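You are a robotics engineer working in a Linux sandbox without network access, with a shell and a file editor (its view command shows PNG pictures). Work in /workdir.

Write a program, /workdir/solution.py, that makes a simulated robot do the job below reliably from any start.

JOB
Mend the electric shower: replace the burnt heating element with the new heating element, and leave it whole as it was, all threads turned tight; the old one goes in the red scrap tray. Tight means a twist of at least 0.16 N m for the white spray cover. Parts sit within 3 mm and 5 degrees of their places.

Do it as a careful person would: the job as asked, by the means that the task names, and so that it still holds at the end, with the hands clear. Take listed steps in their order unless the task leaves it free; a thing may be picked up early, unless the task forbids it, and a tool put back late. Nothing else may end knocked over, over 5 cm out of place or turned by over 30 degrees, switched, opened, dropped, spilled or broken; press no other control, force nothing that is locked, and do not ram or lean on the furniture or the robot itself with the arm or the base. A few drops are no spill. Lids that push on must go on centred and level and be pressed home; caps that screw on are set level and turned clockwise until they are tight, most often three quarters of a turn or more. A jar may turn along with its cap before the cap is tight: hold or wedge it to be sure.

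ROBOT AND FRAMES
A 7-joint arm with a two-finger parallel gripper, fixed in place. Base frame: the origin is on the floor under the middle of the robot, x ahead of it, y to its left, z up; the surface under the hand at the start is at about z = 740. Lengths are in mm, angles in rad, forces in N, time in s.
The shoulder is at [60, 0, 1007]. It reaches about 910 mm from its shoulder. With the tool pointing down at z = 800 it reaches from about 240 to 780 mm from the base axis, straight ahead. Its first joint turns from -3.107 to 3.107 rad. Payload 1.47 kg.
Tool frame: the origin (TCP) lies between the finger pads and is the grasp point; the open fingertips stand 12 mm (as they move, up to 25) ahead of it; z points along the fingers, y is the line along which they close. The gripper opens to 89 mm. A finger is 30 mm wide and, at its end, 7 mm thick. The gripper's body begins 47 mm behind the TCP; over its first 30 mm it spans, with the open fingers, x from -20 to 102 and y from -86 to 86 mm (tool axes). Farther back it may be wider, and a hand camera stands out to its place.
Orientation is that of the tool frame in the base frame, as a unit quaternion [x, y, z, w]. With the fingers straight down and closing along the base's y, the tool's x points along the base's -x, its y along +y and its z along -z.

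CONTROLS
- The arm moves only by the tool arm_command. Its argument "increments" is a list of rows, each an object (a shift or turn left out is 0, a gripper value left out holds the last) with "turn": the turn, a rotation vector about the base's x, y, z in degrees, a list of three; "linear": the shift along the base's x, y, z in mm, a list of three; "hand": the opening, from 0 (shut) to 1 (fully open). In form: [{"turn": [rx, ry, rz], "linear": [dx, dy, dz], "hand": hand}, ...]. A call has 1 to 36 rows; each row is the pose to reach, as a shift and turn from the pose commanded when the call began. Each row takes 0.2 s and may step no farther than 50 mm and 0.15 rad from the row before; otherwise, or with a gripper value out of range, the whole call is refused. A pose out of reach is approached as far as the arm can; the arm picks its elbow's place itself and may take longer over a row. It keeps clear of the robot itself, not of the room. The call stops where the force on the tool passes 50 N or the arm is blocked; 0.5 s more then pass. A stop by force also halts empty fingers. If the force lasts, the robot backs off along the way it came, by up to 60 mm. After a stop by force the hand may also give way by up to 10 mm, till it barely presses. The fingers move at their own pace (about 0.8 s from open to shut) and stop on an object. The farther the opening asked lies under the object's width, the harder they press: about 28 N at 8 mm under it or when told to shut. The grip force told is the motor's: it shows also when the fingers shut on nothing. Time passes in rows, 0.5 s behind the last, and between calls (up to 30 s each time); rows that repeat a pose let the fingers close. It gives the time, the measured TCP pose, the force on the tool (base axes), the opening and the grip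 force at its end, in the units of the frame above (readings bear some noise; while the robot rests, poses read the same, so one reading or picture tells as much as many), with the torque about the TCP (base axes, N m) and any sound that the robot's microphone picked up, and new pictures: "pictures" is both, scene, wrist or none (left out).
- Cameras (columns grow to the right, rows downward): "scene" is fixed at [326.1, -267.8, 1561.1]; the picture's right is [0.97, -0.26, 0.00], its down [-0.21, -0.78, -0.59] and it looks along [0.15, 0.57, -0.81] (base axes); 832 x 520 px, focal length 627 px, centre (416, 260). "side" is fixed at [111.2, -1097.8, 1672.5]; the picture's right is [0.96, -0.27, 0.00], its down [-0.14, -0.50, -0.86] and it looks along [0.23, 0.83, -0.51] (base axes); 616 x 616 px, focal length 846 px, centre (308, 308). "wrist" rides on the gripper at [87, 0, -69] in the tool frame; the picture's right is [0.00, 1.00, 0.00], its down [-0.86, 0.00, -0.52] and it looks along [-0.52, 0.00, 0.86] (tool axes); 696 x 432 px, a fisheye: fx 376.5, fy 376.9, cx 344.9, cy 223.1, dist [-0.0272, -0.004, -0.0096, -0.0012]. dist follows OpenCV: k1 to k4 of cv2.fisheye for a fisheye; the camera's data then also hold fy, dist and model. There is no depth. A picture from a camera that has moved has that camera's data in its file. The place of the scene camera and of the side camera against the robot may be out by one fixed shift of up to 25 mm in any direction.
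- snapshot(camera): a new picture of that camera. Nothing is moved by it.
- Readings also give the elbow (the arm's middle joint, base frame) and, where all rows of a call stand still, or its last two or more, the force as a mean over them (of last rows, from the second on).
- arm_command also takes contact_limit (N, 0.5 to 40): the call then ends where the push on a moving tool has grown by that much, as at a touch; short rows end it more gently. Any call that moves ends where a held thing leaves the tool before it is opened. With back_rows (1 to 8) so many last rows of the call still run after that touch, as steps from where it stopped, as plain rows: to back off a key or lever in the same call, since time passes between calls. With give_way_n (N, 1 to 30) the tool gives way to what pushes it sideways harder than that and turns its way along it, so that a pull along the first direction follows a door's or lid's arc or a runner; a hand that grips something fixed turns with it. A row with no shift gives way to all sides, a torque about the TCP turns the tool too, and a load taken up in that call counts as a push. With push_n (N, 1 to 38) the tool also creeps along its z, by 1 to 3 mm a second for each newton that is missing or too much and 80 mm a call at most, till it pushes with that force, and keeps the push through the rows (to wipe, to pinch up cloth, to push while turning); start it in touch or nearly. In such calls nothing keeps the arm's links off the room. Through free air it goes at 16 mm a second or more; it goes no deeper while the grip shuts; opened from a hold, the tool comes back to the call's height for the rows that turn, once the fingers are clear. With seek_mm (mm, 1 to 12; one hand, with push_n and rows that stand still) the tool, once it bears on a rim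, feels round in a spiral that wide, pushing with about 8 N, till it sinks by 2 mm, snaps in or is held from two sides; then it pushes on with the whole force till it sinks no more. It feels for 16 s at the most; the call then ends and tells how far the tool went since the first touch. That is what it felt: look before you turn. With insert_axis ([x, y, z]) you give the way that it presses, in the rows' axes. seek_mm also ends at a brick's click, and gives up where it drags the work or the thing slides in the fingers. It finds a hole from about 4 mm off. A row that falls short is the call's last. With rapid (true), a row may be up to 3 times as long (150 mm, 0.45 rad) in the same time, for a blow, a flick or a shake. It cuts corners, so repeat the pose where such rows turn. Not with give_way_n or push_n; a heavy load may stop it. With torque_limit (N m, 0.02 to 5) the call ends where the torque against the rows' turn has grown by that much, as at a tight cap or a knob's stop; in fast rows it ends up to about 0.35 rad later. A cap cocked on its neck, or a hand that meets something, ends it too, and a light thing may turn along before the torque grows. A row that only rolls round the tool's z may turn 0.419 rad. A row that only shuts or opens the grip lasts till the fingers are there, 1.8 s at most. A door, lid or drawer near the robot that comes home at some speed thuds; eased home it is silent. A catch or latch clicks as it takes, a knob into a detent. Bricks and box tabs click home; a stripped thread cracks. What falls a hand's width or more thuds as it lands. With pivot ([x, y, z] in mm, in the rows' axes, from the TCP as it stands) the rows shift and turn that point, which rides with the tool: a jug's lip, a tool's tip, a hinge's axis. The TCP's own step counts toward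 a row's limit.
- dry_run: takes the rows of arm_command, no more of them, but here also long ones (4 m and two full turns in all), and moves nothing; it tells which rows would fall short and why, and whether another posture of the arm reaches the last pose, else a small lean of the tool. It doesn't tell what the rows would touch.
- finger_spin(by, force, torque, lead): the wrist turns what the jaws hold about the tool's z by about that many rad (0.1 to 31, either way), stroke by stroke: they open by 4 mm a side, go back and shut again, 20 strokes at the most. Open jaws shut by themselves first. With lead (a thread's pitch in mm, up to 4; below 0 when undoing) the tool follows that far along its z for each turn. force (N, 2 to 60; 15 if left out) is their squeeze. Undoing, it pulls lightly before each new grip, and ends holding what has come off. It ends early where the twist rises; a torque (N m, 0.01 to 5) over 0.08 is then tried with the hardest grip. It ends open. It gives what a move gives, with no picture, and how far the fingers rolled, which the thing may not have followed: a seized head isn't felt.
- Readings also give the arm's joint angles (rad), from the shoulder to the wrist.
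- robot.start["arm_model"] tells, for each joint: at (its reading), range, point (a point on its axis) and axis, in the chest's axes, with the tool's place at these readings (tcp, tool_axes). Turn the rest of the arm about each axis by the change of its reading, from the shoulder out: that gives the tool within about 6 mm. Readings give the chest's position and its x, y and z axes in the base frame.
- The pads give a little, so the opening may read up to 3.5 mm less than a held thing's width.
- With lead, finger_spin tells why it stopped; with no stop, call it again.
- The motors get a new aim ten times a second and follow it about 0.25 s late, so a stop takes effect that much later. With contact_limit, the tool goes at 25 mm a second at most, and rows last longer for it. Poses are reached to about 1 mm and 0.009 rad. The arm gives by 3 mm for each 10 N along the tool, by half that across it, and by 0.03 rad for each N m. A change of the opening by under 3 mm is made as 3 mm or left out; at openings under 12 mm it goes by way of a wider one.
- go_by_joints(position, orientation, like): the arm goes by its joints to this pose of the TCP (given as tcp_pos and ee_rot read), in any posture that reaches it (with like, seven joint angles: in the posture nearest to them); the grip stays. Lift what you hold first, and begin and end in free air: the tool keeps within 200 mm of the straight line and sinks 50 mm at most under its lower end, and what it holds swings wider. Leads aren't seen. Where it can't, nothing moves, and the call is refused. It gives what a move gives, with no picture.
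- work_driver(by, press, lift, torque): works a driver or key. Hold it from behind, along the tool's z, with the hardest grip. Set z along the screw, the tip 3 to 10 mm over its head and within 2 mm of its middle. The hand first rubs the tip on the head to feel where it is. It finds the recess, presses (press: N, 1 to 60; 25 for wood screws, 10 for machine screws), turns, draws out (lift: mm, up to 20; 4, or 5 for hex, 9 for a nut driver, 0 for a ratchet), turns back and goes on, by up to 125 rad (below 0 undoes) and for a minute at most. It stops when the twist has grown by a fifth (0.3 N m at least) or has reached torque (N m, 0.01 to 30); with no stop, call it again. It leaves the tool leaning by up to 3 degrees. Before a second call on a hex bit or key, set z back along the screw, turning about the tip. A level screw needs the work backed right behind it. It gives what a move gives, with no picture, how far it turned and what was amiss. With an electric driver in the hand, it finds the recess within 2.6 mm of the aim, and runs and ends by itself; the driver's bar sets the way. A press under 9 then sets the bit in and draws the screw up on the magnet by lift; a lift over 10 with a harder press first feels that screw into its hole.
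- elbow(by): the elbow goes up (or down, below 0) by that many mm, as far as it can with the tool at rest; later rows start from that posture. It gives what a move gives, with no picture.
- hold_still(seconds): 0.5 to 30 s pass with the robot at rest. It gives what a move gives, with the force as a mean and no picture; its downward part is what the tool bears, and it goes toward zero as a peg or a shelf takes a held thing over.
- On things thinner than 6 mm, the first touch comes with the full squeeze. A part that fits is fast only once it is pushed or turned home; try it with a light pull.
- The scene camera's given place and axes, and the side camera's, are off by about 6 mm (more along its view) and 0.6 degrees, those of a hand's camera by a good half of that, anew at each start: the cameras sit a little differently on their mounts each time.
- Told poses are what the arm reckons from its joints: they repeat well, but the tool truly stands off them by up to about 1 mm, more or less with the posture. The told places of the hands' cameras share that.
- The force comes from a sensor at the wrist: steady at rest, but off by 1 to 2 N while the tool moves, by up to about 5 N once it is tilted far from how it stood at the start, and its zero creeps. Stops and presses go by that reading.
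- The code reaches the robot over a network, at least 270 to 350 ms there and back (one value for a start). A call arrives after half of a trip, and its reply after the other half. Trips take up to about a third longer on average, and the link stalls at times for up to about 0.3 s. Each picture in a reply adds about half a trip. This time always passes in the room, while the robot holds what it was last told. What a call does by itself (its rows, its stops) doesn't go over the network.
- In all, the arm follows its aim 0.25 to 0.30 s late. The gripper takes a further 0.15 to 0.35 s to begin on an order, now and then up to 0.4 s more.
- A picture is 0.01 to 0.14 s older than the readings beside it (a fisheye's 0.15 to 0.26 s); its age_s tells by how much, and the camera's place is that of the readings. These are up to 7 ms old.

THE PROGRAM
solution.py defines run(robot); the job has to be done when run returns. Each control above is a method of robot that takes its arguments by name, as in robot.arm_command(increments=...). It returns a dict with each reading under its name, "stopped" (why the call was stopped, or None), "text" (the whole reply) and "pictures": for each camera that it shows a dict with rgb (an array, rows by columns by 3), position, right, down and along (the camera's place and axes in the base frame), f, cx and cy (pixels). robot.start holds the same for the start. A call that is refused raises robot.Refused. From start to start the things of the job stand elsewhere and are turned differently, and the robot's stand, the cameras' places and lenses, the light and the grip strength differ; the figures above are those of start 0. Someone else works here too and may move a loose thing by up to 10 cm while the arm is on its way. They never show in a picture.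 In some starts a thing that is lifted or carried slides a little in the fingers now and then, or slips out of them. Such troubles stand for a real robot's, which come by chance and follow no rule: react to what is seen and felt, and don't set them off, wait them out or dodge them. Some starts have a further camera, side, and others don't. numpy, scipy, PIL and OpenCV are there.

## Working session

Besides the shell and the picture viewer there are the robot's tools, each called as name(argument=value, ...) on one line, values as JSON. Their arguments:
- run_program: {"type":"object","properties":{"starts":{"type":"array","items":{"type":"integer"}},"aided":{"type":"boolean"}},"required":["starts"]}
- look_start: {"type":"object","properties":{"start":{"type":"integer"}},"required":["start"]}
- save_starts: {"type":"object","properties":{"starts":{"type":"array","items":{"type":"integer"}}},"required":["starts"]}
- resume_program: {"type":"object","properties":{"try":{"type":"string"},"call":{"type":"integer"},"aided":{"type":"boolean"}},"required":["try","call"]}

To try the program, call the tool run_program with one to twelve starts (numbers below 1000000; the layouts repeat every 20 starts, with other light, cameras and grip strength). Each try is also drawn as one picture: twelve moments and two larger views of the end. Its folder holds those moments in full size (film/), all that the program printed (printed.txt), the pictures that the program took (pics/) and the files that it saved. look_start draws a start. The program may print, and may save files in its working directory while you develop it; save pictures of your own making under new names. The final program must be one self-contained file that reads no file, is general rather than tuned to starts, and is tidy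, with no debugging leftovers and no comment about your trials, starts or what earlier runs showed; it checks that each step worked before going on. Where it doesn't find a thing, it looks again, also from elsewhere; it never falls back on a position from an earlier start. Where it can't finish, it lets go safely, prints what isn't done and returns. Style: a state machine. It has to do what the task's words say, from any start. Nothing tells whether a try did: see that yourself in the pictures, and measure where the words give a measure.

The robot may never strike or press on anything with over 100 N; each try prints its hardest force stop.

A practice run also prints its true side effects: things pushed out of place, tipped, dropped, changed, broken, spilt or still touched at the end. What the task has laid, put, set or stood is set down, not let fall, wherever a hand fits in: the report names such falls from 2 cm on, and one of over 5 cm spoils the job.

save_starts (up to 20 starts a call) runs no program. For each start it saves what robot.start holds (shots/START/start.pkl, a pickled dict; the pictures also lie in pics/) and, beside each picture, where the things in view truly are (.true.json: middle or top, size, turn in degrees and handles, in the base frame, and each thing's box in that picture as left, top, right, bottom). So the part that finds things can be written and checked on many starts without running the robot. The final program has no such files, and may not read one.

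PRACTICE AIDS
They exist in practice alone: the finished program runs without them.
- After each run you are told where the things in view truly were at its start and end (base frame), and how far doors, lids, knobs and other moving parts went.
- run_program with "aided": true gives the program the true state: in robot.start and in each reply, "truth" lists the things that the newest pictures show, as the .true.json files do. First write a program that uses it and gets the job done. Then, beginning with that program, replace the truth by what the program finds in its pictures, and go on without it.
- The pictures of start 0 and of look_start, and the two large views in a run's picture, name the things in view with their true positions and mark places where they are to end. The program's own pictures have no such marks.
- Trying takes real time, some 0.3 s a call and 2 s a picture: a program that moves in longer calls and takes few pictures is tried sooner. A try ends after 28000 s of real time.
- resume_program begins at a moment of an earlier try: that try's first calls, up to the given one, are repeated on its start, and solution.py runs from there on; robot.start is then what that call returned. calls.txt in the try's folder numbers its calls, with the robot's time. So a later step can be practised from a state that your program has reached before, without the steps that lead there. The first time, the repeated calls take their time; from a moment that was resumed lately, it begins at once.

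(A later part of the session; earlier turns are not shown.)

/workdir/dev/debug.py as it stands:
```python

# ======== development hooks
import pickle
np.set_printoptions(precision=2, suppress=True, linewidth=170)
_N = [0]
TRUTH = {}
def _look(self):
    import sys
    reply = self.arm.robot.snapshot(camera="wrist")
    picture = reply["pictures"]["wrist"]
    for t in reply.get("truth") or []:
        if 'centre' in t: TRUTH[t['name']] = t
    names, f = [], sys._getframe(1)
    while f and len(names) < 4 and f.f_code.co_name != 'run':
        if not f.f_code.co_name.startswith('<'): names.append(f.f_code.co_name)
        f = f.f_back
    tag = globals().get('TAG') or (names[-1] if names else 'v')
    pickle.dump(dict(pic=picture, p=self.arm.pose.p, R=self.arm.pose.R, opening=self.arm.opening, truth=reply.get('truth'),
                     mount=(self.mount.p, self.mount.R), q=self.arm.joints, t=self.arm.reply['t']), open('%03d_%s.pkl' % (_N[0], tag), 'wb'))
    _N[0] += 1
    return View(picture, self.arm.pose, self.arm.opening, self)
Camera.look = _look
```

```bash
cd /workdir/dev; ls -la . src; cat build.sh; cat src/10_base.py; cat src/20_arm.py
```

```text
.:
total 140
drwxr-xr-x 3 agent agent  4096 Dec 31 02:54 .
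drwxr-xr-x 8 agent agent  4096 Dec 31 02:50 ..
-rwxr-xr-x 1 agent agent   343 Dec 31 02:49 build.sh
-rw-r--r-- 1 agent agent  1020 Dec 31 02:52 c1.py
-rw-r--r-- 1 agent agent   492 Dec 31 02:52 c2.py
-rw-r--r-- 1 agent agent   863 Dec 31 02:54 c3.py
-rw-r--r-- 1 agent agent   966 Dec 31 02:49 debug.py
-rw-r--r-- 1 agent agent  1074 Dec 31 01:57 e1.py
-rw-r--r-- 1 agent agent   749 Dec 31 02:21 e2.py
-rw-r--r-- 1 agent agent  2024 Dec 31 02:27 e3.py
-rw-r--r-- 1 agent agent  1594 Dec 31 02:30 e4.py
-rw-r--r-- 1 agent agent   841 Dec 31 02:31 e5.py
-rw-r--r-- 1 agent agent  1734 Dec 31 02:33 e6.py
-rw-r--r-- 1 agent agent  1418 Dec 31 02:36 e7.py
-rw-r--r-- 1 agent agent  1953 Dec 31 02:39 e8.py
-rw-r--r-- 1 agent agent   980 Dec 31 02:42 e9.py
-rw-r--r-- 1 agent agent  4709 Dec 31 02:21 explib.py
-rw-r--r-- 1 agent agent   176 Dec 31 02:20 fix6.npy
-rw-r--r-- 1 agent agent  1062 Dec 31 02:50 g1.py
-rw-r--r-- 1 agent agent  3511 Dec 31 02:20 geo.py
-rw-r--r-- 1 agent agent   552 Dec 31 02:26 ik1.py
-rw-r--r-- 1 agent agent   516 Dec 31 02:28 ik2.py
-rw-r--r-- 1 agent agent 11603 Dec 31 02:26 layouts.pkl
-rw-r--r-- 1 agent agent  1306 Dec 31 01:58 mont.py
-rw-r--r-- 1 agent agent  1797 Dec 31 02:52 off.py
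-rwxr-xr-x 1 agent agent   210 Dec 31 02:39 show.sh
drwxr-xr-x 2 agent agent  4096 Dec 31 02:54 src
-rw-r--r-- 1 agent agent   575 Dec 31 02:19 t1.py
-rw-r--r-- 1 agent agent  1945 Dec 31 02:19 t2.py
-rw-r--r-- 1 agent agent  1233 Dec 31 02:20 t3.py
-rw-r--r-- 1 agent agent   292 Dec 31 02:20 t4.py
-rw-r--r-- 1 agent agent   428 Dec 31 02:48 t5.py

src:
total 44
drwxr-xr-x 2 agent agent  4096 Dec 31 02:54 .
drwxr-xr-x 3 agent agent  4096 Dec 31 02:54 ..
-rw-r--r-- 1 agent agent  3142 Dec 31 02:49 10_base.py
-rw-r--r-- 1 agent agent  8361 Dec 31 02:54 20_arm.py
-rw-r--r-- 1 agent agent  4919 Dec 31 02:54 30_camera.py
-rw-r--r-- 1 agent agent 12125 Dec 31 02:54 40_vision.py
#!/bin/bash
# build.sh final | dev | <experiment files...>
cd /workdir/dev
if [ "$1" = final ]; then cat src/*.py > ../solution.py
elif [ "$1" = dev ]; then cat src/*.py debug.py debug2.py > ../solution.py
else cat src/*.py debug.py "$@" > ../solution.py; fi
python3 -m py_compile ../solution.py && wc -l ../solution.py; rm -rf ../__pycache__
"""Mends the electric shower: cover off, cup off, burnt element into the scrap tray,
new element in, cup on, cover screwed tight.  Everything is found with the wrist camera.

Lengths are in mm and forces in N; headings and tilts are in degrees.
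"""
import itertools
from functools import cached_property

import cv2
import numpy as np
from scipy import ndimage
from scipy.optimize import least_squares
from scipy.spatial.transform import Rotation

X, Y, UP = np.eye(3)


class Trouble(Exception):
    """A step did not work out."""


class Slipped(Trouble):
    """The thing that was held has left the fingers."""


# ---------------------------------------------------------------- geometry

def rotation(vector):
    """Rotation matrix of a rotation vector in rad."""
    return cv2.Rodrigues(np.asarray(vector, float))[0]


def rotation_vector(matrix):
    return Rotation.from_matrix(matrix).as_rotvec()


def turn(axis, degrees):
    return rotation(np.asarray(axis) * np.radians(degrees))


def direction(heading):
    return turn(UP, heading) @ X


def heading_of(vector):
    return float(np.degrees(np.arctan2(vector[1], vector[0])))


def wrap(degrees):
    return (degrees + 180.0) % 360.0 - 180.0


def level_distance(a, b):
    return float(np.hypot(a[0] - b[0], a[1] - b[1]))


def tilt_of(axis):
    """Angle between a unit vector and the vertical."""
    return float(np.degrees(np.arccos(np.clip(axis[2], -1, 1))))


class Pose:
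    """A place p and axes R.  `pose @ other` chains two poses, `pose @ points` carries points."""

    def __init__(self, p, R=np.eye(3)):
        self.p, self.R = np.array(p, float), np.array(R, float)

    def __matmul__(self, other):
        if isinstance(other, Pose):
            return Pose(self.p + self.R @ other.p, self.R @ other.R)
        return np.asarray(other, float) @ self.R.T + self.p

    def inverse(self):
        return Pose(-self.R.T @ self.p, self.R.T)

    def shifted(self, shift):
        return Pose(self.p + shift, self.R)

    def at_height(self, z):
        return Pose([self.p[0], self.p[1], z], self.R)

    def nudged(self, step):
        """Shifted by step[:3] and turned about its origin by the rotation vector step[3:]."""
        return Pose(self.p + step[:3], rotation(step[3:6]) @ self.R)

    def step_to(self, other):
        return np.r_[other.p - self.p, rotation_vector(other.R @ self.R.T)]


def hand_axes(heading, pitch=0.0, lean=0.0):
    """Tool axes with the camera on the side `heading` and the fingers down, then pitched
    towards that side and leant across it."""
    return turn(UP, heading) @ turn(X, lean) @ turn(Y, -pitch) @ np.diag([1.0, -1.0, -1.0])


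def hand_with(point_in_hand, place, axes):
    """The tool pose with these axes that brings a point of the tool frame to a place."""
    return Pose(np.asarray(place) - axes @ np.asarray(point_in_hand), axes)


def box_corners(low, high):
    return np.array(list(itertools.product(*zip(low, high))), float)


def circle(radius, z, count=36):
    angle = np.arange(count) * 2 * np.pi / count
    return np.c_[radius * np.cos(angle), radius * np.sin(angle), np.full(count, float(z))]


# ---------------------------------------------------------------- the arm

OPEN = 89.0
FINGER_HALF_WIDTH = 15.0


def fingertip(opening):
    """How far the fingertips stand ahead of the TCP at an opening."""
    return float(np.interp(opening, [0, 22, 40, 60, OPEN], [22.0, 22.5, 21.7, 18.7, 9.6]))


def finger_boxes(opening):
    """Boxes (low corner, high corner) in the tool frame that hold the fingers and their links."""
    tip, inner = fingertip(opening), opening / 2
    steps = [(0, 7, 0, 17), (0, 11, 17, 40), (0, 17, 40, 50), (0, 30, 50, 60)]
    return [(np.array([-FINGER_HALF_WIDTH, min(ys), tip - back]), np.array([FINGER_HALF_WIDTH, max(ys), tip - front]))
            for near, far, front, back in steps
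            for ys in ((inner + near, inner + far), (-inner - near, -inner - far))]


class Kinematics:
    """Forward and inverse kinematics from the arm model that the robot tells."""

    def __init__(self, start):
        model = start["arm_model"]
        chest = Pose(start["chest position"], np.array(start["chest axes"]).T)
        self.zero = np.array(model["at"])
        self.points = chest @ model["point"]
        self.axes = np.array(model["axis"]) @ chest.R.T
        self.axes /= np.linalg.norm(self.axes, axis=1, keepdims=True)
        self.tool = chest @ Pose(model["tcp"], np.array(model["tool_axes"]).T)
        self.shoulder = self.points[1]
        self.low, self.high = np.array(model["range"]).T + [[0.15], [-0.15]]
        self.low[[3, 5]] = 0.7, -0.7        # the elbow stays bent, the hand off the forearm
        self.high[[3, 5]] = 2.75, 2.4

    def bearing(self, place):
        """Heading from the shoulder to a place."""
        return heading_of(np.asarray(place) - self.shoulder)

    def forward(self, q):
        """The tool's pose, and a point and the axis of each joint."""
        R, shift, points, axes = np.eye(3), np.zeros(3), [], []
        for point, axis, angle in zip(self.points, self.axes, q - self.zero):
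            points.append(R @ point + shift)
            axes.append(R @ axis)
            R = R @ rotation(axis * angle)
            shift = points[-1] - R @ point
        return Pose(shift, R) @ self.tool, np.array(points), np.array(axes)

    def solve(self, goal, seed):
        """Joint angles near the seed, with its swing of the elbow, that reach a pose; or None."""
        q, free = np.array(seed, float), [0, 1, 3, 4, 5, 6]
        for _ in range(40):
            tool, points, axes = self.forward(q)
            error = tool.step_to(goal) / [300, 300, 300, 1, 1, 1]
            if np.linalg.norm(error) < 1e-3:
                return q
            jacobian = np.c_[np.cross(axes, tool.p - points) / 300, axes].T[:, free]
            step = jacobian.T @ np.linalg.solve(jacobian @ jacobian.T + 1e-3 * np.eye(6), error)
            q[free] += step * min(1.0, 0.4 / np.abs(step).max())
        return None

    def allowed(self, q):
        return q is not None and bool(np.all((q > self.low) & (q < self.high)))

    def follow(self, q, goal):
        """Joint angles at the end of the straight way from a posture to a pose; or None."""
        start = self.forward(q)[0]
        step = start.step_to(goal)
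        count = int(max(np.linalg.norm(step[:3]) / 60, np.linalg.norm(step[3:]) / 0.3)) + 1
        for index in range(1, count + 1):
            q = self.solve(start.nudged(step * index / count), q)
            if not self.allowed(q):
                return None
        return q

    def posture(self, goal, *then):
        """An elbow-up posture for a pose, from which the further poses lie straight on; or None."""
        if np.linalg.norm(goal @ [0, 0, -247] - self.shoulder) > 722:
            return None
        bearing = self.bearing(goal.p)
        roll = np.radians(wrap(bearing - heading_of(np.cross(goal.R[:, 1], -UP))))
        for twist in (0.0, -1.2, 1.2):
            q = self.solve(goal, [np.radians(bearing), 0.4, 0, 1.7, twist, 1.0, roll - twist])
            if q is None:
                continue
            q[[4, 6]] = np.radians(wrap(np.degrees(q[[4, 6]])))
            reached = q if self.allowed(q) else None
            for pose in then:
                reached = None if reached is None else self.follow(reached, pose)
            if reached is not None:
                return q
        return None


class Arm:
    """The robot's controls in terms of absolute poses."""

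    def __init__(self, robot):
        self.robot = robot
        self.kinematics = Kinematics(robot.start)
        self.holding = False
        self.read(robot.start)
        self.aim = self.pose

    def read(self, reply):
        self.reply = reply
        self.pose = Pose(reply["tcp_pos"], Rotation.from_quat(reply["ee_rot"]).as_matrix())
        self.joints = np.array(reply["joint angles"], float)
        self.opening = float(reply["opening"])
        self.force = np.array(reply.get("mean force", reply["force"]), float)

    def check_hold(self):
        if self.holding and self.opening < 6:
            self.holding = False
            raise Slipped("the fingers are empty")

    def move(self, goal, opening=None, pace=40.0, rest=0, **limits):
        """Goes straight to a pose.  With a contact or torque limit, tells whether that ended it."""
        while True:
            step = self.aim.step_to(goal)
            count = int(max(np.linalg.norm(step[:3]) / pace, np.linalg.norm(step[3:]) / 0.14)) + 1
            sent = min(count, 30)
            parts = [index / count for index in range(1, sent + 1)] + [sent / count] * rest
            rows = [{"linear": (step[:3] * part).tolist(), "turn": np.degrees(step[3:] * part).tolist()}
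                    for part in parts]
            if opening is not None:
                rows[0]["hand"] = opening / OPEN
            self.read(self.robot.arm_command(increments=rows, **limits))
            self.aim = self.aim.nudged(step * sent / count)
            stopped, short = self.reply["stopped"] or "", "out of reach" in self.reply["text"]
            if stopped or short:
                self.aim = self.pose
            self.check_hold()
            if limits and "asked" in stopped:
                return True
            if stopped or short:
                raise Trouble("a move fell short: " + (stopped or "out of reach"))
            if sent == count:
                return False

    def shift(self, shift, **options):
        return self.move(self.aim.shifted(shift), **options)

    def lower(self, goal, limit=8.0):
        """Goes straight to a pose near things, where nothing should be met."""
        start = self.aim
        if self.move(goal, pace=5.0, contact_limit=limit):
            self.move(start)
            raise Trouble("something is in the way")

    def settle(self, goal, within=0.4):
        """Goes to a pose in free air and works off the error that the readings show."""
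        self.move(goal, rest=1)
        for _ in range(4):
            error = goal.p - self.pose.p
            if np.linalg.norm(error) <= within:
                break
            self.shift(0.7 * error, rest=1)

    def grip(self, opening):
        self.holding = False
        self.move(self.aim, opening=opening, rest=2)

    def bear(self, force, seconds=1.0, **options):
        """Pushes along the tool with a force."""
        self.read(self.robot.arm_command(increments=[{}] * round(seconds / 0.2), push_n=force, **options))
        self.aim = self.pose
        self.check_hold()

    def spin(self, **options):
        self.holding = False
        self.read(self.robot.finger_spin(**options))
        self.aim = self.pose
        return self.reply["text"]

    def swing(self, goal, posture):
        """Goes to a pose through free air by the joints, in that posture if it can."""
        where = {"position": goal.p.tolist(), "orientation": Rotation.from_matrix(goal.R).as_quat().tolist()}
        for options in ({"like": posture.tolist()}, {}):
            try:
                self.read(self.robot.go_by_joints(**where, **options))
            except self.robot.Refused:
                continue
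            arrived = np.linalg.norm(self.pose.p - goal.p) < 5
            self.aim = goal if arrived else self.pose
            self.check_hold()
            if not arrived:
                raise Trouble("a move by the joints fell short")
            return
        self.move(goal)
```

```bash
cd /workdir/dev; cat src/30_camera.py; cat src/40_vision.py
```

```text
# ---------------------------------------------------------------- the wrist camera

class Camera:
    """The wrist camera: its place on the tool and the tint of the table in its pictures."""

    def __init__(self, arm):
        self.arm = arm
        picture = arm.robot.start["pictures"]["wrist"]
        axes = np.array([picture["right"], picture["down"], picture["along"]]).T
        self.mount = arm.pose.inverse() @ Pose(picture["position"], Rotation.from_matrix(axes).as_matrix())
        self.tint = table_tint(picture["rgb"])

    def look(self):
        picture = self.arm.robot.snapshot(camera="wrist")["pictures"]["wrist"]
        return View(picture, self.arm.pose, self.arm.opening, self)

    def aimed(self, target, distance, heading, pitch):
        """The tool pose in which the camera looks at a target from a distance."""
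        return hand_with(self.mount @ [0, 0, distance], target, hand_axes(heading, pitch))


class View:
    """One fisheye picture with the pose of the tool that took it."""

    def __init__(self, picture, hand, opening, camera):
        self.rgb, self.hand, self.opening, self.camera = picture["rgb"], hand, opening, camera
        self.focal = np.array([picture["f"], picture["fy"]])
        self.centre = np.array([picture["cx"], picture["cy"]])
        self.bend = np.r_[np.asarray(picture["dist"])[::-1], 1.0]

    @property
    def eye(self):
        return self.hand @ self.camera.mount

    def project(self, points):
        local = self.eye.inverse() @ points
        radius = np.linalg.norm(local[..., :2], axis=-1) + 1e-9
        angle = np.minimum(np.arctan2(radius, local[..., 2]), 1.3)
        return local[..., :2] * (angle * np.polyval(self.bend, angle ** 2) / radius)[..., None] * self.focal + self.centre

    def ray(self, pixels):
        flat = (np.asarray(pixels, float) - self.centre) / self.focal
        bent = np.linalg.norm(flat, axis=-1) + 1e-9
        angle = bent
        for _ in range(12):
            angle = bent / np.polyval(self.bend, angle ** 2)
        return np.concatenate([flat * (np.sin(angle) / bent)[..., None], np.cos(angle)[..., None]], -1) @ self.eye.R.T

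    def hit(self, pixels, frame):
        """Where the rays of pixels meet the xy plane of a frame from above, in that frame."""
        rays, origin = self.ray(pixels) @ frame.R, frame.inverse() @ self.eye.p
        return origin - rays * (origin[2] / np.minimum(rays[..., 2], -1e-3))[..., None]

    def resample(self, image, points):
        """A picture-sized array as seen at a grid of points; 0 outside the picture."""
        return cv2.remap(image, self.project(points).astype(np.float32), None, cv2.INTER_LINEAR)

    @cached_property
    def colour(self):
        """Redness, blueness and brightness of each pixel, as logarithms, 0 on the table."""
        return np.moveaxis(log_colour(self.rgb) - self.camera.tint, 2, 0)

    @cached_property
    def kinds(self):
        """How much each pixel looks like each material, from 0 to 1."""
        red, blue, light = self.colour
        neutral = ramp(red, 0.08, 0.18) * ramp(red, 0.42, 0.34) * ramp(blue, -0.2, -0.05)
        return {"table": ramp(red, 0.17, 0.11) * ramp(abs(blue), 0.24, 0.16) * ramp(light, -1.5, -1.2),
                "pale": neutral * ramp(light, -0.45, 0.05),
                "white": neutral * ramp(light, 0.3, 0.5),
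                "brass": ramp(blue, -0.22, -0.5) * ramp(red, 0.15, 0.3),
                "wood": ramp(red, 0.2, 0.38) * ramp(red, 0.85, 0.7) * ramp(blue, 0.04, -0.06),
                "red": ramp(red, 0.45, 0.75) * ramp(blue, -0.15, -0.05),
                "blue": ramp(blue, 0.28, 0.46) * ramp(red, 0.15, 0.05)}

    @cached_property
    def clear(self):
        """1 on the pixels that neither the fingers nor the rim of the lens hide."""
        rows, columns = np.indices(self.rgb.shape[:2])
        mask = (np.hypot(columns - self.centre[0], rows - self.centre[1]) < 0.95 * self.focal[0]).astype(np.float32)
        for low, high in finger_boxes(self.opening):
            outline = self.project(self.hand @ box_corners(low - 0.7, high + 0.7))
            cv2.fillConvexPoly(mask, cv2.convexHull(outline.round().astype(np.int32)), 0.0)
        return mask


def ramp(value, zero, one):
    return np.clip((value - zero) / (one - zero), 0, 1).astype(np.float32)


def log_colour(rgb):
    level = np.log(cv2.GaussianBlur(rgb.astype(np.float32), (0, 0), 0.8) + 4)
    return np.dstack([level[..., 0] - level[..., 1], level[..., 2] - level[..., 1], level.mean(2)])


def table_tint(rgb):
    """The commonest colour of a picture taken over the table."""
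    colours = log_colour(rgb)[::3, ::3].reshape(-1, 3)
    colours = colours[(colours[:, 2] > 3.3) & (colours[:, 0] < -0.05)]
    tint = np.median(colours, axis=0)
    for reach in (0.15, 0.08):
        tint = np.median(colours[np.linalg.norm(colours[:, :2] - tint[:2], axis=1) < reach], axis=0)
    return tint


# ---------------------------------------------------------------- finding things by their outlines

def cylinder(radius, bottom, top, y=0.0):
    return np.vstack([circle(radius, bottom), circle(radius, top)]) + y * Y


class Shape:
    """A thing as convex parts, each with the material that it shows (None: any other).

    `lying` is its pose when it rests on a surface at the origin, turned to heading 0;
    `headings` are the turns about the vertical at which it looks different.
    """

    def __init__(self, name, parts, lying, headings):
        self.name, self.parts, self.lying, self.headings = name, parts, lying, headings
        self.kinds = sorted({kind for kind, _ in parts if kind})
        self.points = np.vstack([points for _, points in parts])
        self.radius = float(np.linalg.norm(self.points, axis=1).max())

    def paint(self, project, pose, size, eye):
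        """The share of each material in each pixel of a square picture, as seen from the eye."""
        canvas = np.zeros((3 * size, 3 * size, 3), np.uint8)
        parts = [(kind, pose @ points) for kind, points in self.parts]
        for kind, points in sorted(parts, key=lambda part: -np.linalg.norm(part[1].mean(0) - eye)):
            outline = cv2.convexHull(((3 * project(points) + 1) * 16).round().astype(np.int32))
            cv2.fillConvexPoly(canvas, outline, [255 * (kind == other) for other in self.kinds], shift=4)
        shares = cv2.resize(canvas, (size, size), interpolation=cv2.INTER_AREA)
        return shares[..., :len(self.kinds)].astype(np.float32) / 255


# The element's z runs from its pins to its head, its y along the row of pins.
ELEMENT_HALF, ELEMENT_RADIUS, HEAD_MIDDLE, HEAD_WIDTH, PIN_PITCH, PIN_LENGTH = 27.0, 9.0, 21.0, 20.0, 8.0, 8.0
ELEMENT = Shape("new heating element",
                [("pale", box_corners([-7, -10, 15], [7, 10, 27])), ("pale", cylinder(8.3, -14, 15)),
                 ("pale", box_corners([-7, -13, -19], [7, 13, -14]))]
                + [("brass", cylinder(1.6, -27, -19, y)) for y in (-PIN_PITCH, 0, PIN_PITCH)],
                Pose(ELEMENT_RADIUS * UP, turn(Y, -90)), range(0, 360, 15))
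CUP_RADIUS, CUP_HEIGHT = 25.0, 62.0
CUP = Shape("blue cup", [("blue", cylinder(CUP_RADIUS, -CUP_HEIGHT / 2, CUP_HEIGHT / 2))],
            Pose(CUP_HEIGHT / 2 * UP), [0])
# The cover's origin lies in the plane of its outer ring of spray holes.
COVER_RADIUS, COVER_SKIRT, KNOB_RADIUS, KNOB_TOP = 56.5, 77.0, 20.0, 18.0
COVER = Shape("spray cover", [("white", cylinder(52, -1, 0)), (None, cylinder(KNOB_RADIUS, 2, KNOB_TOP))],
              Pose(COVER_SKIRT * UP), [0])
TRAY = Shape("scrap tray", [("red", box_corners([-64, -44, -14], [64, 44, 14]))], Pose(14 * UP), range(0, 180, 10))
BOARD = Shape("element board", [("wood", box_corners([-65, -25, -9], [65, 25, 9]))], Pose(9 * UP), range(0, 180, 10))
# The shower's origin lies on its axis at the height of the table; its pipe points along its x.
BASE_PLATE = box_corners([-65, -85, 0], [105, 85, 16])
BASE_BLOCKS = box_corners([-18, -75, 16], [18, 75, 43])
BODY_TOP, SOCKET_TOP, COVER_SEAT = 70.0, 79.0, 139.0
BASE = Shape("shower", [("wood", BASE_PLATE), ("wood", BASE_BLOCKS), (None, cylinder(COVER_RADIUS, 35, COVER_SEAT))],
             Pose(0 * UP), range(0, 360, 6))

SLIDE = np.eye(6)[:2]
SHIFT = np.eye(6)[:3]


def swivel(axis, lever):
    """The turn about an axis that moves a point at that lever by 1 mm."""
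    return np.r_[0, 0, 0, np.asarray(axis) / lever][None]


class Patch:
    """A straightened cut-out of a view round the place where a shape is expected."""

    def __init__(self, view, shape, centre, margin=14.0):
        self.shape, self.eye = shape, view.eye.p
        self.distance = np.linalg.norm(centre - self.eye)
        along = (centre - self.eye) / self.distance
        right = np.cross(view.eye.R[:, 1], along)
        right /= np.linalg.norm(right)
        self.axes = np.c_[right, np.cross(along, right), along]
        self.scale = max(self.distance / view.focal[0], shape.radius / 70)
        self.size = int(2 * (shape.radius + margin) / self.scale)
        offsets = (np.moveaxis(np.indices((self.size, self.size))[::-1], 0, 2) - (self.size - 1) / 2) * self.scale
        grid = centre + offsets @ self.axes[:, :2].T
        self.clear = view.resample(view.clear, grid)[..., None]
        self.seen = np.dstack([view.resample(view.kinds[kind], grid) for kind in shape.kinds])

    def project(self, points):
        local = (points - self.eye) @ self.axes
        return local[:, :2] * self.distance / np.maximum(local[:, 2:], 10) / self.scale + (self.size - 1) / 2

    def painted(self, pose):
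        return self.shape.paint(self.project, pose, self.size, self.eye)

    def mismatch(self, pose, blur):
        return cv2.GaussianBlur((self.painted(pose) - self.seen) * self.clear, (0, 0), blur).ravel()

    def overlap(self, pose):
        """Areas of the intersection and the union of the painted shape with what is seen near it."""
        painted = self.painted(pose)
        near = ndimage.maximum_filter(painted.max(2), 2 * int(4 / self.scale) + 1)[..., None] * self.clear
        return (np.minimum(painted, self.seen) * near).sum(), (np.maximum(painted, self.seen) * near).sum()


def fit_shape(views, shape, guess, freedoms, stiffness=0.02, blurs=(5, 2.5, 1.2)):
    """Moves a shape from a guess along its freedoms till it covers what the views show.

    Gives the pose and how well it agrees, from 0 to 1.  The stiffness holds each freedom at the guess.
    """
    amounts, prior = np.zeros(len(freedoms)), np.diag(np.broadcast_to(stiffness, len(freedoms)))
    pose, patches = guess, []
    for blur in blurs:
        patches = [Patch(view, shape, pose.p) for view in views]
        probe = 0.5 * blur * min(patch.scale for patch in patches)

        def mismatch(at):
            return np.concatenate([patch.mismatch(guess.nudged(at @ freedoms), blur) for patch in patches])

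        for _ in range(5):
            slopes = np.array([mismatch(amounts + step) - mismatch(amounts - step)
                               for step in probe * np.eye(len(freedoms))]) / (2 * probe)
            step = np.linalg.solve(slopes @ slopes.T + prior, -slopes @ mismatch(amounts) - prior @ amounts)
            amounts += np.clip(step, -6 * probe, 6 * probe)
            if np.abs(step).max() < 0.1 * probe:
                break
        pose = guess.nudged(amounts @ freedoms)
    shared, union = np.sum([patch.overlap(pose) for patch in patches], axis=0)
    return pose, float(shared / max(union, 30.0))


def search(view, shape, surface, cell=2.0):
    """Places where a shape may lie on a surface (a grid of points), as (score, pose)."""
    top = max((shape.lying @ points)[:, 2].max() for kind, points in shape.parts if kind)
    grid = surface + 0.9 * top * UP
    clear = view.resample(view.clear, grid)
    seen = [view.resample(view.kinds[kind], grid) * clear for kind in shape.kinds]
    size = 2 * int(shape.radius / cell) + 13
    scores = []
    for heading in shape.headings:
        painted = shape.paint(lambda points: points[:, 1::-1] / cell + size // 2,
                              Pose(0 * UP, turn(UP, heading)) @ shape.lying, size, 1e4 * UP)
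        score = 0.0
        for inside, image in zip(np.moveaxis(painted, 2, 0), seen):
            around = ndimage.maximum_filter(inside, 11) - ndimage.maximum_filter(inside, 3)
            weight = np.sqrt(inside.sum()) / np.sqrt(painted.sum((0, 1))).sum()
            score = score + weight * cv2.filter2D(image, -1, inside / inside.sum() - around / around.sum())
        scores.append(score)
    best = np.max(scores, axis=0)
    peaks = np.argwhere((best > 0.3) & (best == ndimage.maximum_filter(best, size // 2)))
    return [(float(best[i, j]),
             Pose(surface[i, j], turn(UP, shape.headings[np.argmax([score[i, j] for score in scores])])) @ shape.lying)
            for i, j in peaks]


# ---------------------------------------------------------------- the cover's spray holes

RINGS = ((30.0, 2.0, 16), (38.0, 1.0, 22), (46.0, 0.0, 28))        # radius, height, holes
SPRAY_HOLES = np.vstack([circle(*ring) for ring in RINGS])


def dark_dots(view):
    """Middles of the small dark dots on a light ground, in pixels."""
    grey = cv2.GaussianBlur(view.rgb.astype(np.float32).mean(2), (0, 0), 1.0)
    ground = cv2.morphologyEx(grey, cv2.MORPH_CLOSE, cv2.getStructuringElement(cv2.MORPH_ELLIPSE, (13, 13)))
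    depth = (ground - grey) / np.maximum(ground, 60) * view.clear
    labels, _ = ndimage.label(depth > 0.12)
    dots = []
    for label, window in enumerate(ndimage.find_objects(labels), 1):
        weight = np.where(labels[window] == label, depth[window] - 0.1, 0)
        if max(weight.shape) <= 15 and (weight > 0).sum() >= 4 and weight.max() > 0.08:
            row, column = ndimage.center_of_mass(weight)
            dots.append([window[1].start + column, window[0].start + row])
    return np.array(dots).reshape(-1, 2)


def pair_holes(view, dots, pose, within):
    """The dots that lie within so many mm of a spray hole, and those holes."""
    gaps = np.linalg.norm(dots[:, None] - view.project(pose @ SPRAY_HOLES), axis=2)
    close = gaps.min(1) * np.linalg.norm(pose.p - view.eye.p) / view.focal[0] < within
    return dots[close], SPRAY_HOLES[gaps.argmin(1)[close]]


def fit_cover(view, guess, level=True):
    """The cover's pose from its spray holes near a guess, with the dots and holes that were paired; or None."""
    dots = dark_dots(view)
    dots = dots[np.linalg.norm(view.hit(dots, guess), axis=1) < 70]
    if len(dots) < 16:
        return None
    # First the axis, where most dots fall on the three rings; then the turn about it.
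    shifts = np.array(list(itertools.product(np.arange(-14, 15.0), np.arange(-14, 15.0), [0])))
    radii = np.array([ring[0] for ring in RINGS])
    votes = []
    for rise in np.arange(-15, 16, 3.0):
        flat = view.hit(dots, guess @ Pose((rise + 1) * UP))
        off = np.abs(np.linalg.norm(flat - shifts[:, None], axis=2)[..., None] - radii).min(2)
        count = np.exp(-off ** 2).sum(1)
        votes.append((count.max(), *(shifts[count.argmax()] + rise * UP)))
    pose = guess @ Pose(max(votes)[1:])
    pose = max((pose @ Pose(0 * UP, turn(UP, angle)) for angle in np.arange(0, 180, 1.0)),
               key=lambda turned: len(pair_holes(view, dots, turned, 1.6)[0]))
    freedoms = np.eye(6)[[0, 1, 2, 5]] if level else np.eye(6)
    for within in (3.0, 2.0, 1.0):
        pixels, holes = pair_holes(view, dots, pose, within)
        if len(pixels) < max(16, 0.55 * len(dots)):
            return None
        fit = least_squares(lambda x: (view.project(pose.nudged(x @ freedoms) @ holes) - pixels).ravel(),
                            np.zeros(len(freedoms)), loss="soft_l1", f_scale=0.5, x_scale="jac")
        pose = pose.nudged(fit.x @ freedoms)
    return pose, pixels, holes


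def calibrate(camera, views, guess):
    """Corrects the camera's place on the tool from several views of the cover, and gives the cover's pose."""
    told, sightings = camera.mount, []
    for view in views:
        found = fit_cover(view, guess)
        if found:
            pose, pixels, holes = found
            if sightings and pose.R[:, 0] @ sightings[0][1].R[:, 0] < 0:    # the holes repeat after half a turn
                holes = holes * [-1, -1, 1]
            sightings.append((view, pose, pixels, holes))
    if len(sightings) < len(views) - 1:
        raise Trouble("the spray holes were not seen from enough sides")
    start = sightings[0][1]

    def cover(x):
        return start.nudged(np.r_[x[:3], 0, 0, x[3]])

    def errors(x):
        camera.mount = told.nudged(x[4:])
        misses = [(view.project(cover(x) @ holes) - pixels).ravel() for view, _, pixels, holes in sightings]
        return np.concatenate(misses + [x[4:7] / 10, x[7:] / 0.02])

    fit = least_squares(errors, np.zeros(10), loss="soft_l1", f_scale=0.5, x_scale="jac")
    if np.median(np.abs(errors(fit.x))) > 1.5:
        camera.mount = told
        raise Trouble("the views of the cover disagree")
    return cover(fit.x)
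```

```bash
cd /workdir/dev; cat off.py; cat debug.py; cat c3.py; cat show.sh; ls /workdir; ls /workdir/runs | head -50
```

```text
"""offline loader"""
import glob, pickle, os, sys, time
for f in sorted(glob.glob('/workdir/dev/src/*.py')): exec(compile(open(f).read(), f, 'exec'))
np.set_printoptions(precision=2, suppress=True, linewidth=170)
LAY=pickle.load(open('/workdir/dev/layouts.pkl','rb'))
class FakeCam(Camera):
    def __init__(s): pass
def load(run, pat='*', cam=None):
    out=[]; fs=sorted(glob.glob(f'/workdir/runs/{run}/[0-9]*_{pat}.pkl')) if isinstance(pat,str) else [glob.glob(f'/workdir/runs/{run}/{i:03d}_*.pkl')[0] for i in pat]
    for f in fs:
        d=pickle.load(open(f,'rb'))
        if cam is None:
            cam=FakeCam(); cam.mount=Pose(*d['mount'])
            cam.tint=d.get('tint')
            if cam.tint is None and 'table_tint' in globals(): cam.tint=table_tint(pickle.load(open(f'/workdir/shots/{int(run.split("start")[1])%20}/start.pkl','rb'))['pictures']['wrist']['rgb'])
        v=View(d['pic'],Pose(d['p'],d['R']),d['opening'],cam); v.d=d; v.name=os.path.basename(f)[:-4]
        v.truth={t['name']:t for t in d['truth'] or [] if 'centre' in t}; out.append(v)
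    return out
RUNS=sorted([os.path.basename(f) for f in glob.glob('/workdir/runs/019_*')+glob.glob('/workdir/runs/020_*')],key=lambda s:int(s.split('start')[1]))
def save(ims,cols,out='a',scale=1):
    ims=[np.dstack([i]*3) if i.ndim==2 else i for i in ims]
    ims=[cv2.resize(np.clip(i,0,255).astype(np.uint8),None,fx=scale,fy=scale,interpolation=cv2.INTER_AREA if scale<1 else cv2.INTER_CUBIC) for i in ims]
    H=max(i.shape[0] for i in ims); W=max(i.shape[1] for i in ims)
    ims=[cv2.copyMakeBorder(i,0,H-i.shape[0],0,W-i.shape[1],0) for i in ims]
    while len(ims)%cols: ims.append(ims[0]*0)
    cv2.imwrite(f'/workdir/tmp/{out}.png',np.vstack([np.hstack(ims[i:i+cols]) for i in range(0,len(ims),cols)])[:,:,::-1])

# ======== development hooks
import pickle
np.set_printoptions(precision=2, suppress=True, linewidth=170)
_N = [0]
TRUTH = {}
def _look(self):
    import sys
    reply = self.arm.robot.snapshot(camera="wrist")
    picture = reply["pictures"]["wrist"]
    for t in reply.get("truth") or []:
        if 'centre' in t: TRUTH[t['name']] = t
    names, f = [], sys._getframe(1)
    while f and len(names) < 4 and f.f_code.co_name != 'run':
        if not f.f_code.co_name.startswith('<'): names.append(f.f_code.co_name)
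        f = f.f_back
    tag = globals().get('TAG') or (names[-1] if names else 'v')
    pickle.dump(dict(pic=picture, p=self.arm.pose.p, R=self.arm.pose.R, opening=self.arm.opening, truth=reply.get('truth'),
                     mount=(self.mount.p, self.mount.R), q=self.arm.joints, t=self.arm.reply['t']), open('%03d_%s.pkl' % (_N[0], tag), 'wb'))
    _N[0] += 1
    return View(picture, self.arm.pose, self.arm.opening, self)
Camera.look = _look
from off import *
gx,gy=np.meshgrid(np.arange(150,950,2.),np.arange(-800,900,2.),indexing='ij'); S=np.dstack([gx,gy,0*gx+740])
for r in RUNS:
    s=int(r.split('start')[1]); V=load(r); L=LAY[s]; t0=time.time(); c=np.array(L['white spray cover']['centre'])
    C=sorted([x for v in V[:3] for x in search(v,COVER,S+62*UP)],key=lambda x:-x[0])
    print(s,[(round(a,2),(p.p-c)[:2].round().tolist()) for a,p in C[:5]],round(time.time()-t0,1))
    f=fit_cover(V[3],C[0][1]); 
    if f is None: print('  FAIL mid'); continue
    cam=V[0].camera; m0=cam.mount
    cal=[v for v in V if v.name.endswith('cal')]
    P=calibrate(cam,cal,f[0])
    print('   mid',len(f[1]),f[0].p-c,'cal',P.p-c,round(heading_of(P.R[:,0])%180,1),'fix',m0.step_to(cam.mount)*[1,1,1,57.3,57.3,57.3],'per view',np.array([fit_cover(v,P)[0].p-P.p for v in V[3:11]]).std(0),round(time.time()-t0,1))
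#!/bin/bash
sed -e 's/aerr \[[^]]*\]//; s/ q \[[^]]*\]//; s/ | joint angles.*chest axes: [^|]*//' ../runs/$1_*/printed.txt | cut -c1-${2:-190} | paste -sd' ' | sed 's/ -- /\n/g'; tail -2 ../runs/$1_*/calls.txt
dev
pics
runs
shots
solution.py
start0
tmp
002_start6
003_start6
004_start6
005_start6
006_start6
007_start6
008_start6
009_start6
010_start6
011_start6
012_start6
013_start6
014_start6
015_start6
016_start6
017_start6
018_start6
019_start3
019_start4
020_start0
020_start1
020_start10
020_start12
020_start13
020_start15
020_start16
020_start2
020_start5
020_start7
020_start8
020_start9
```

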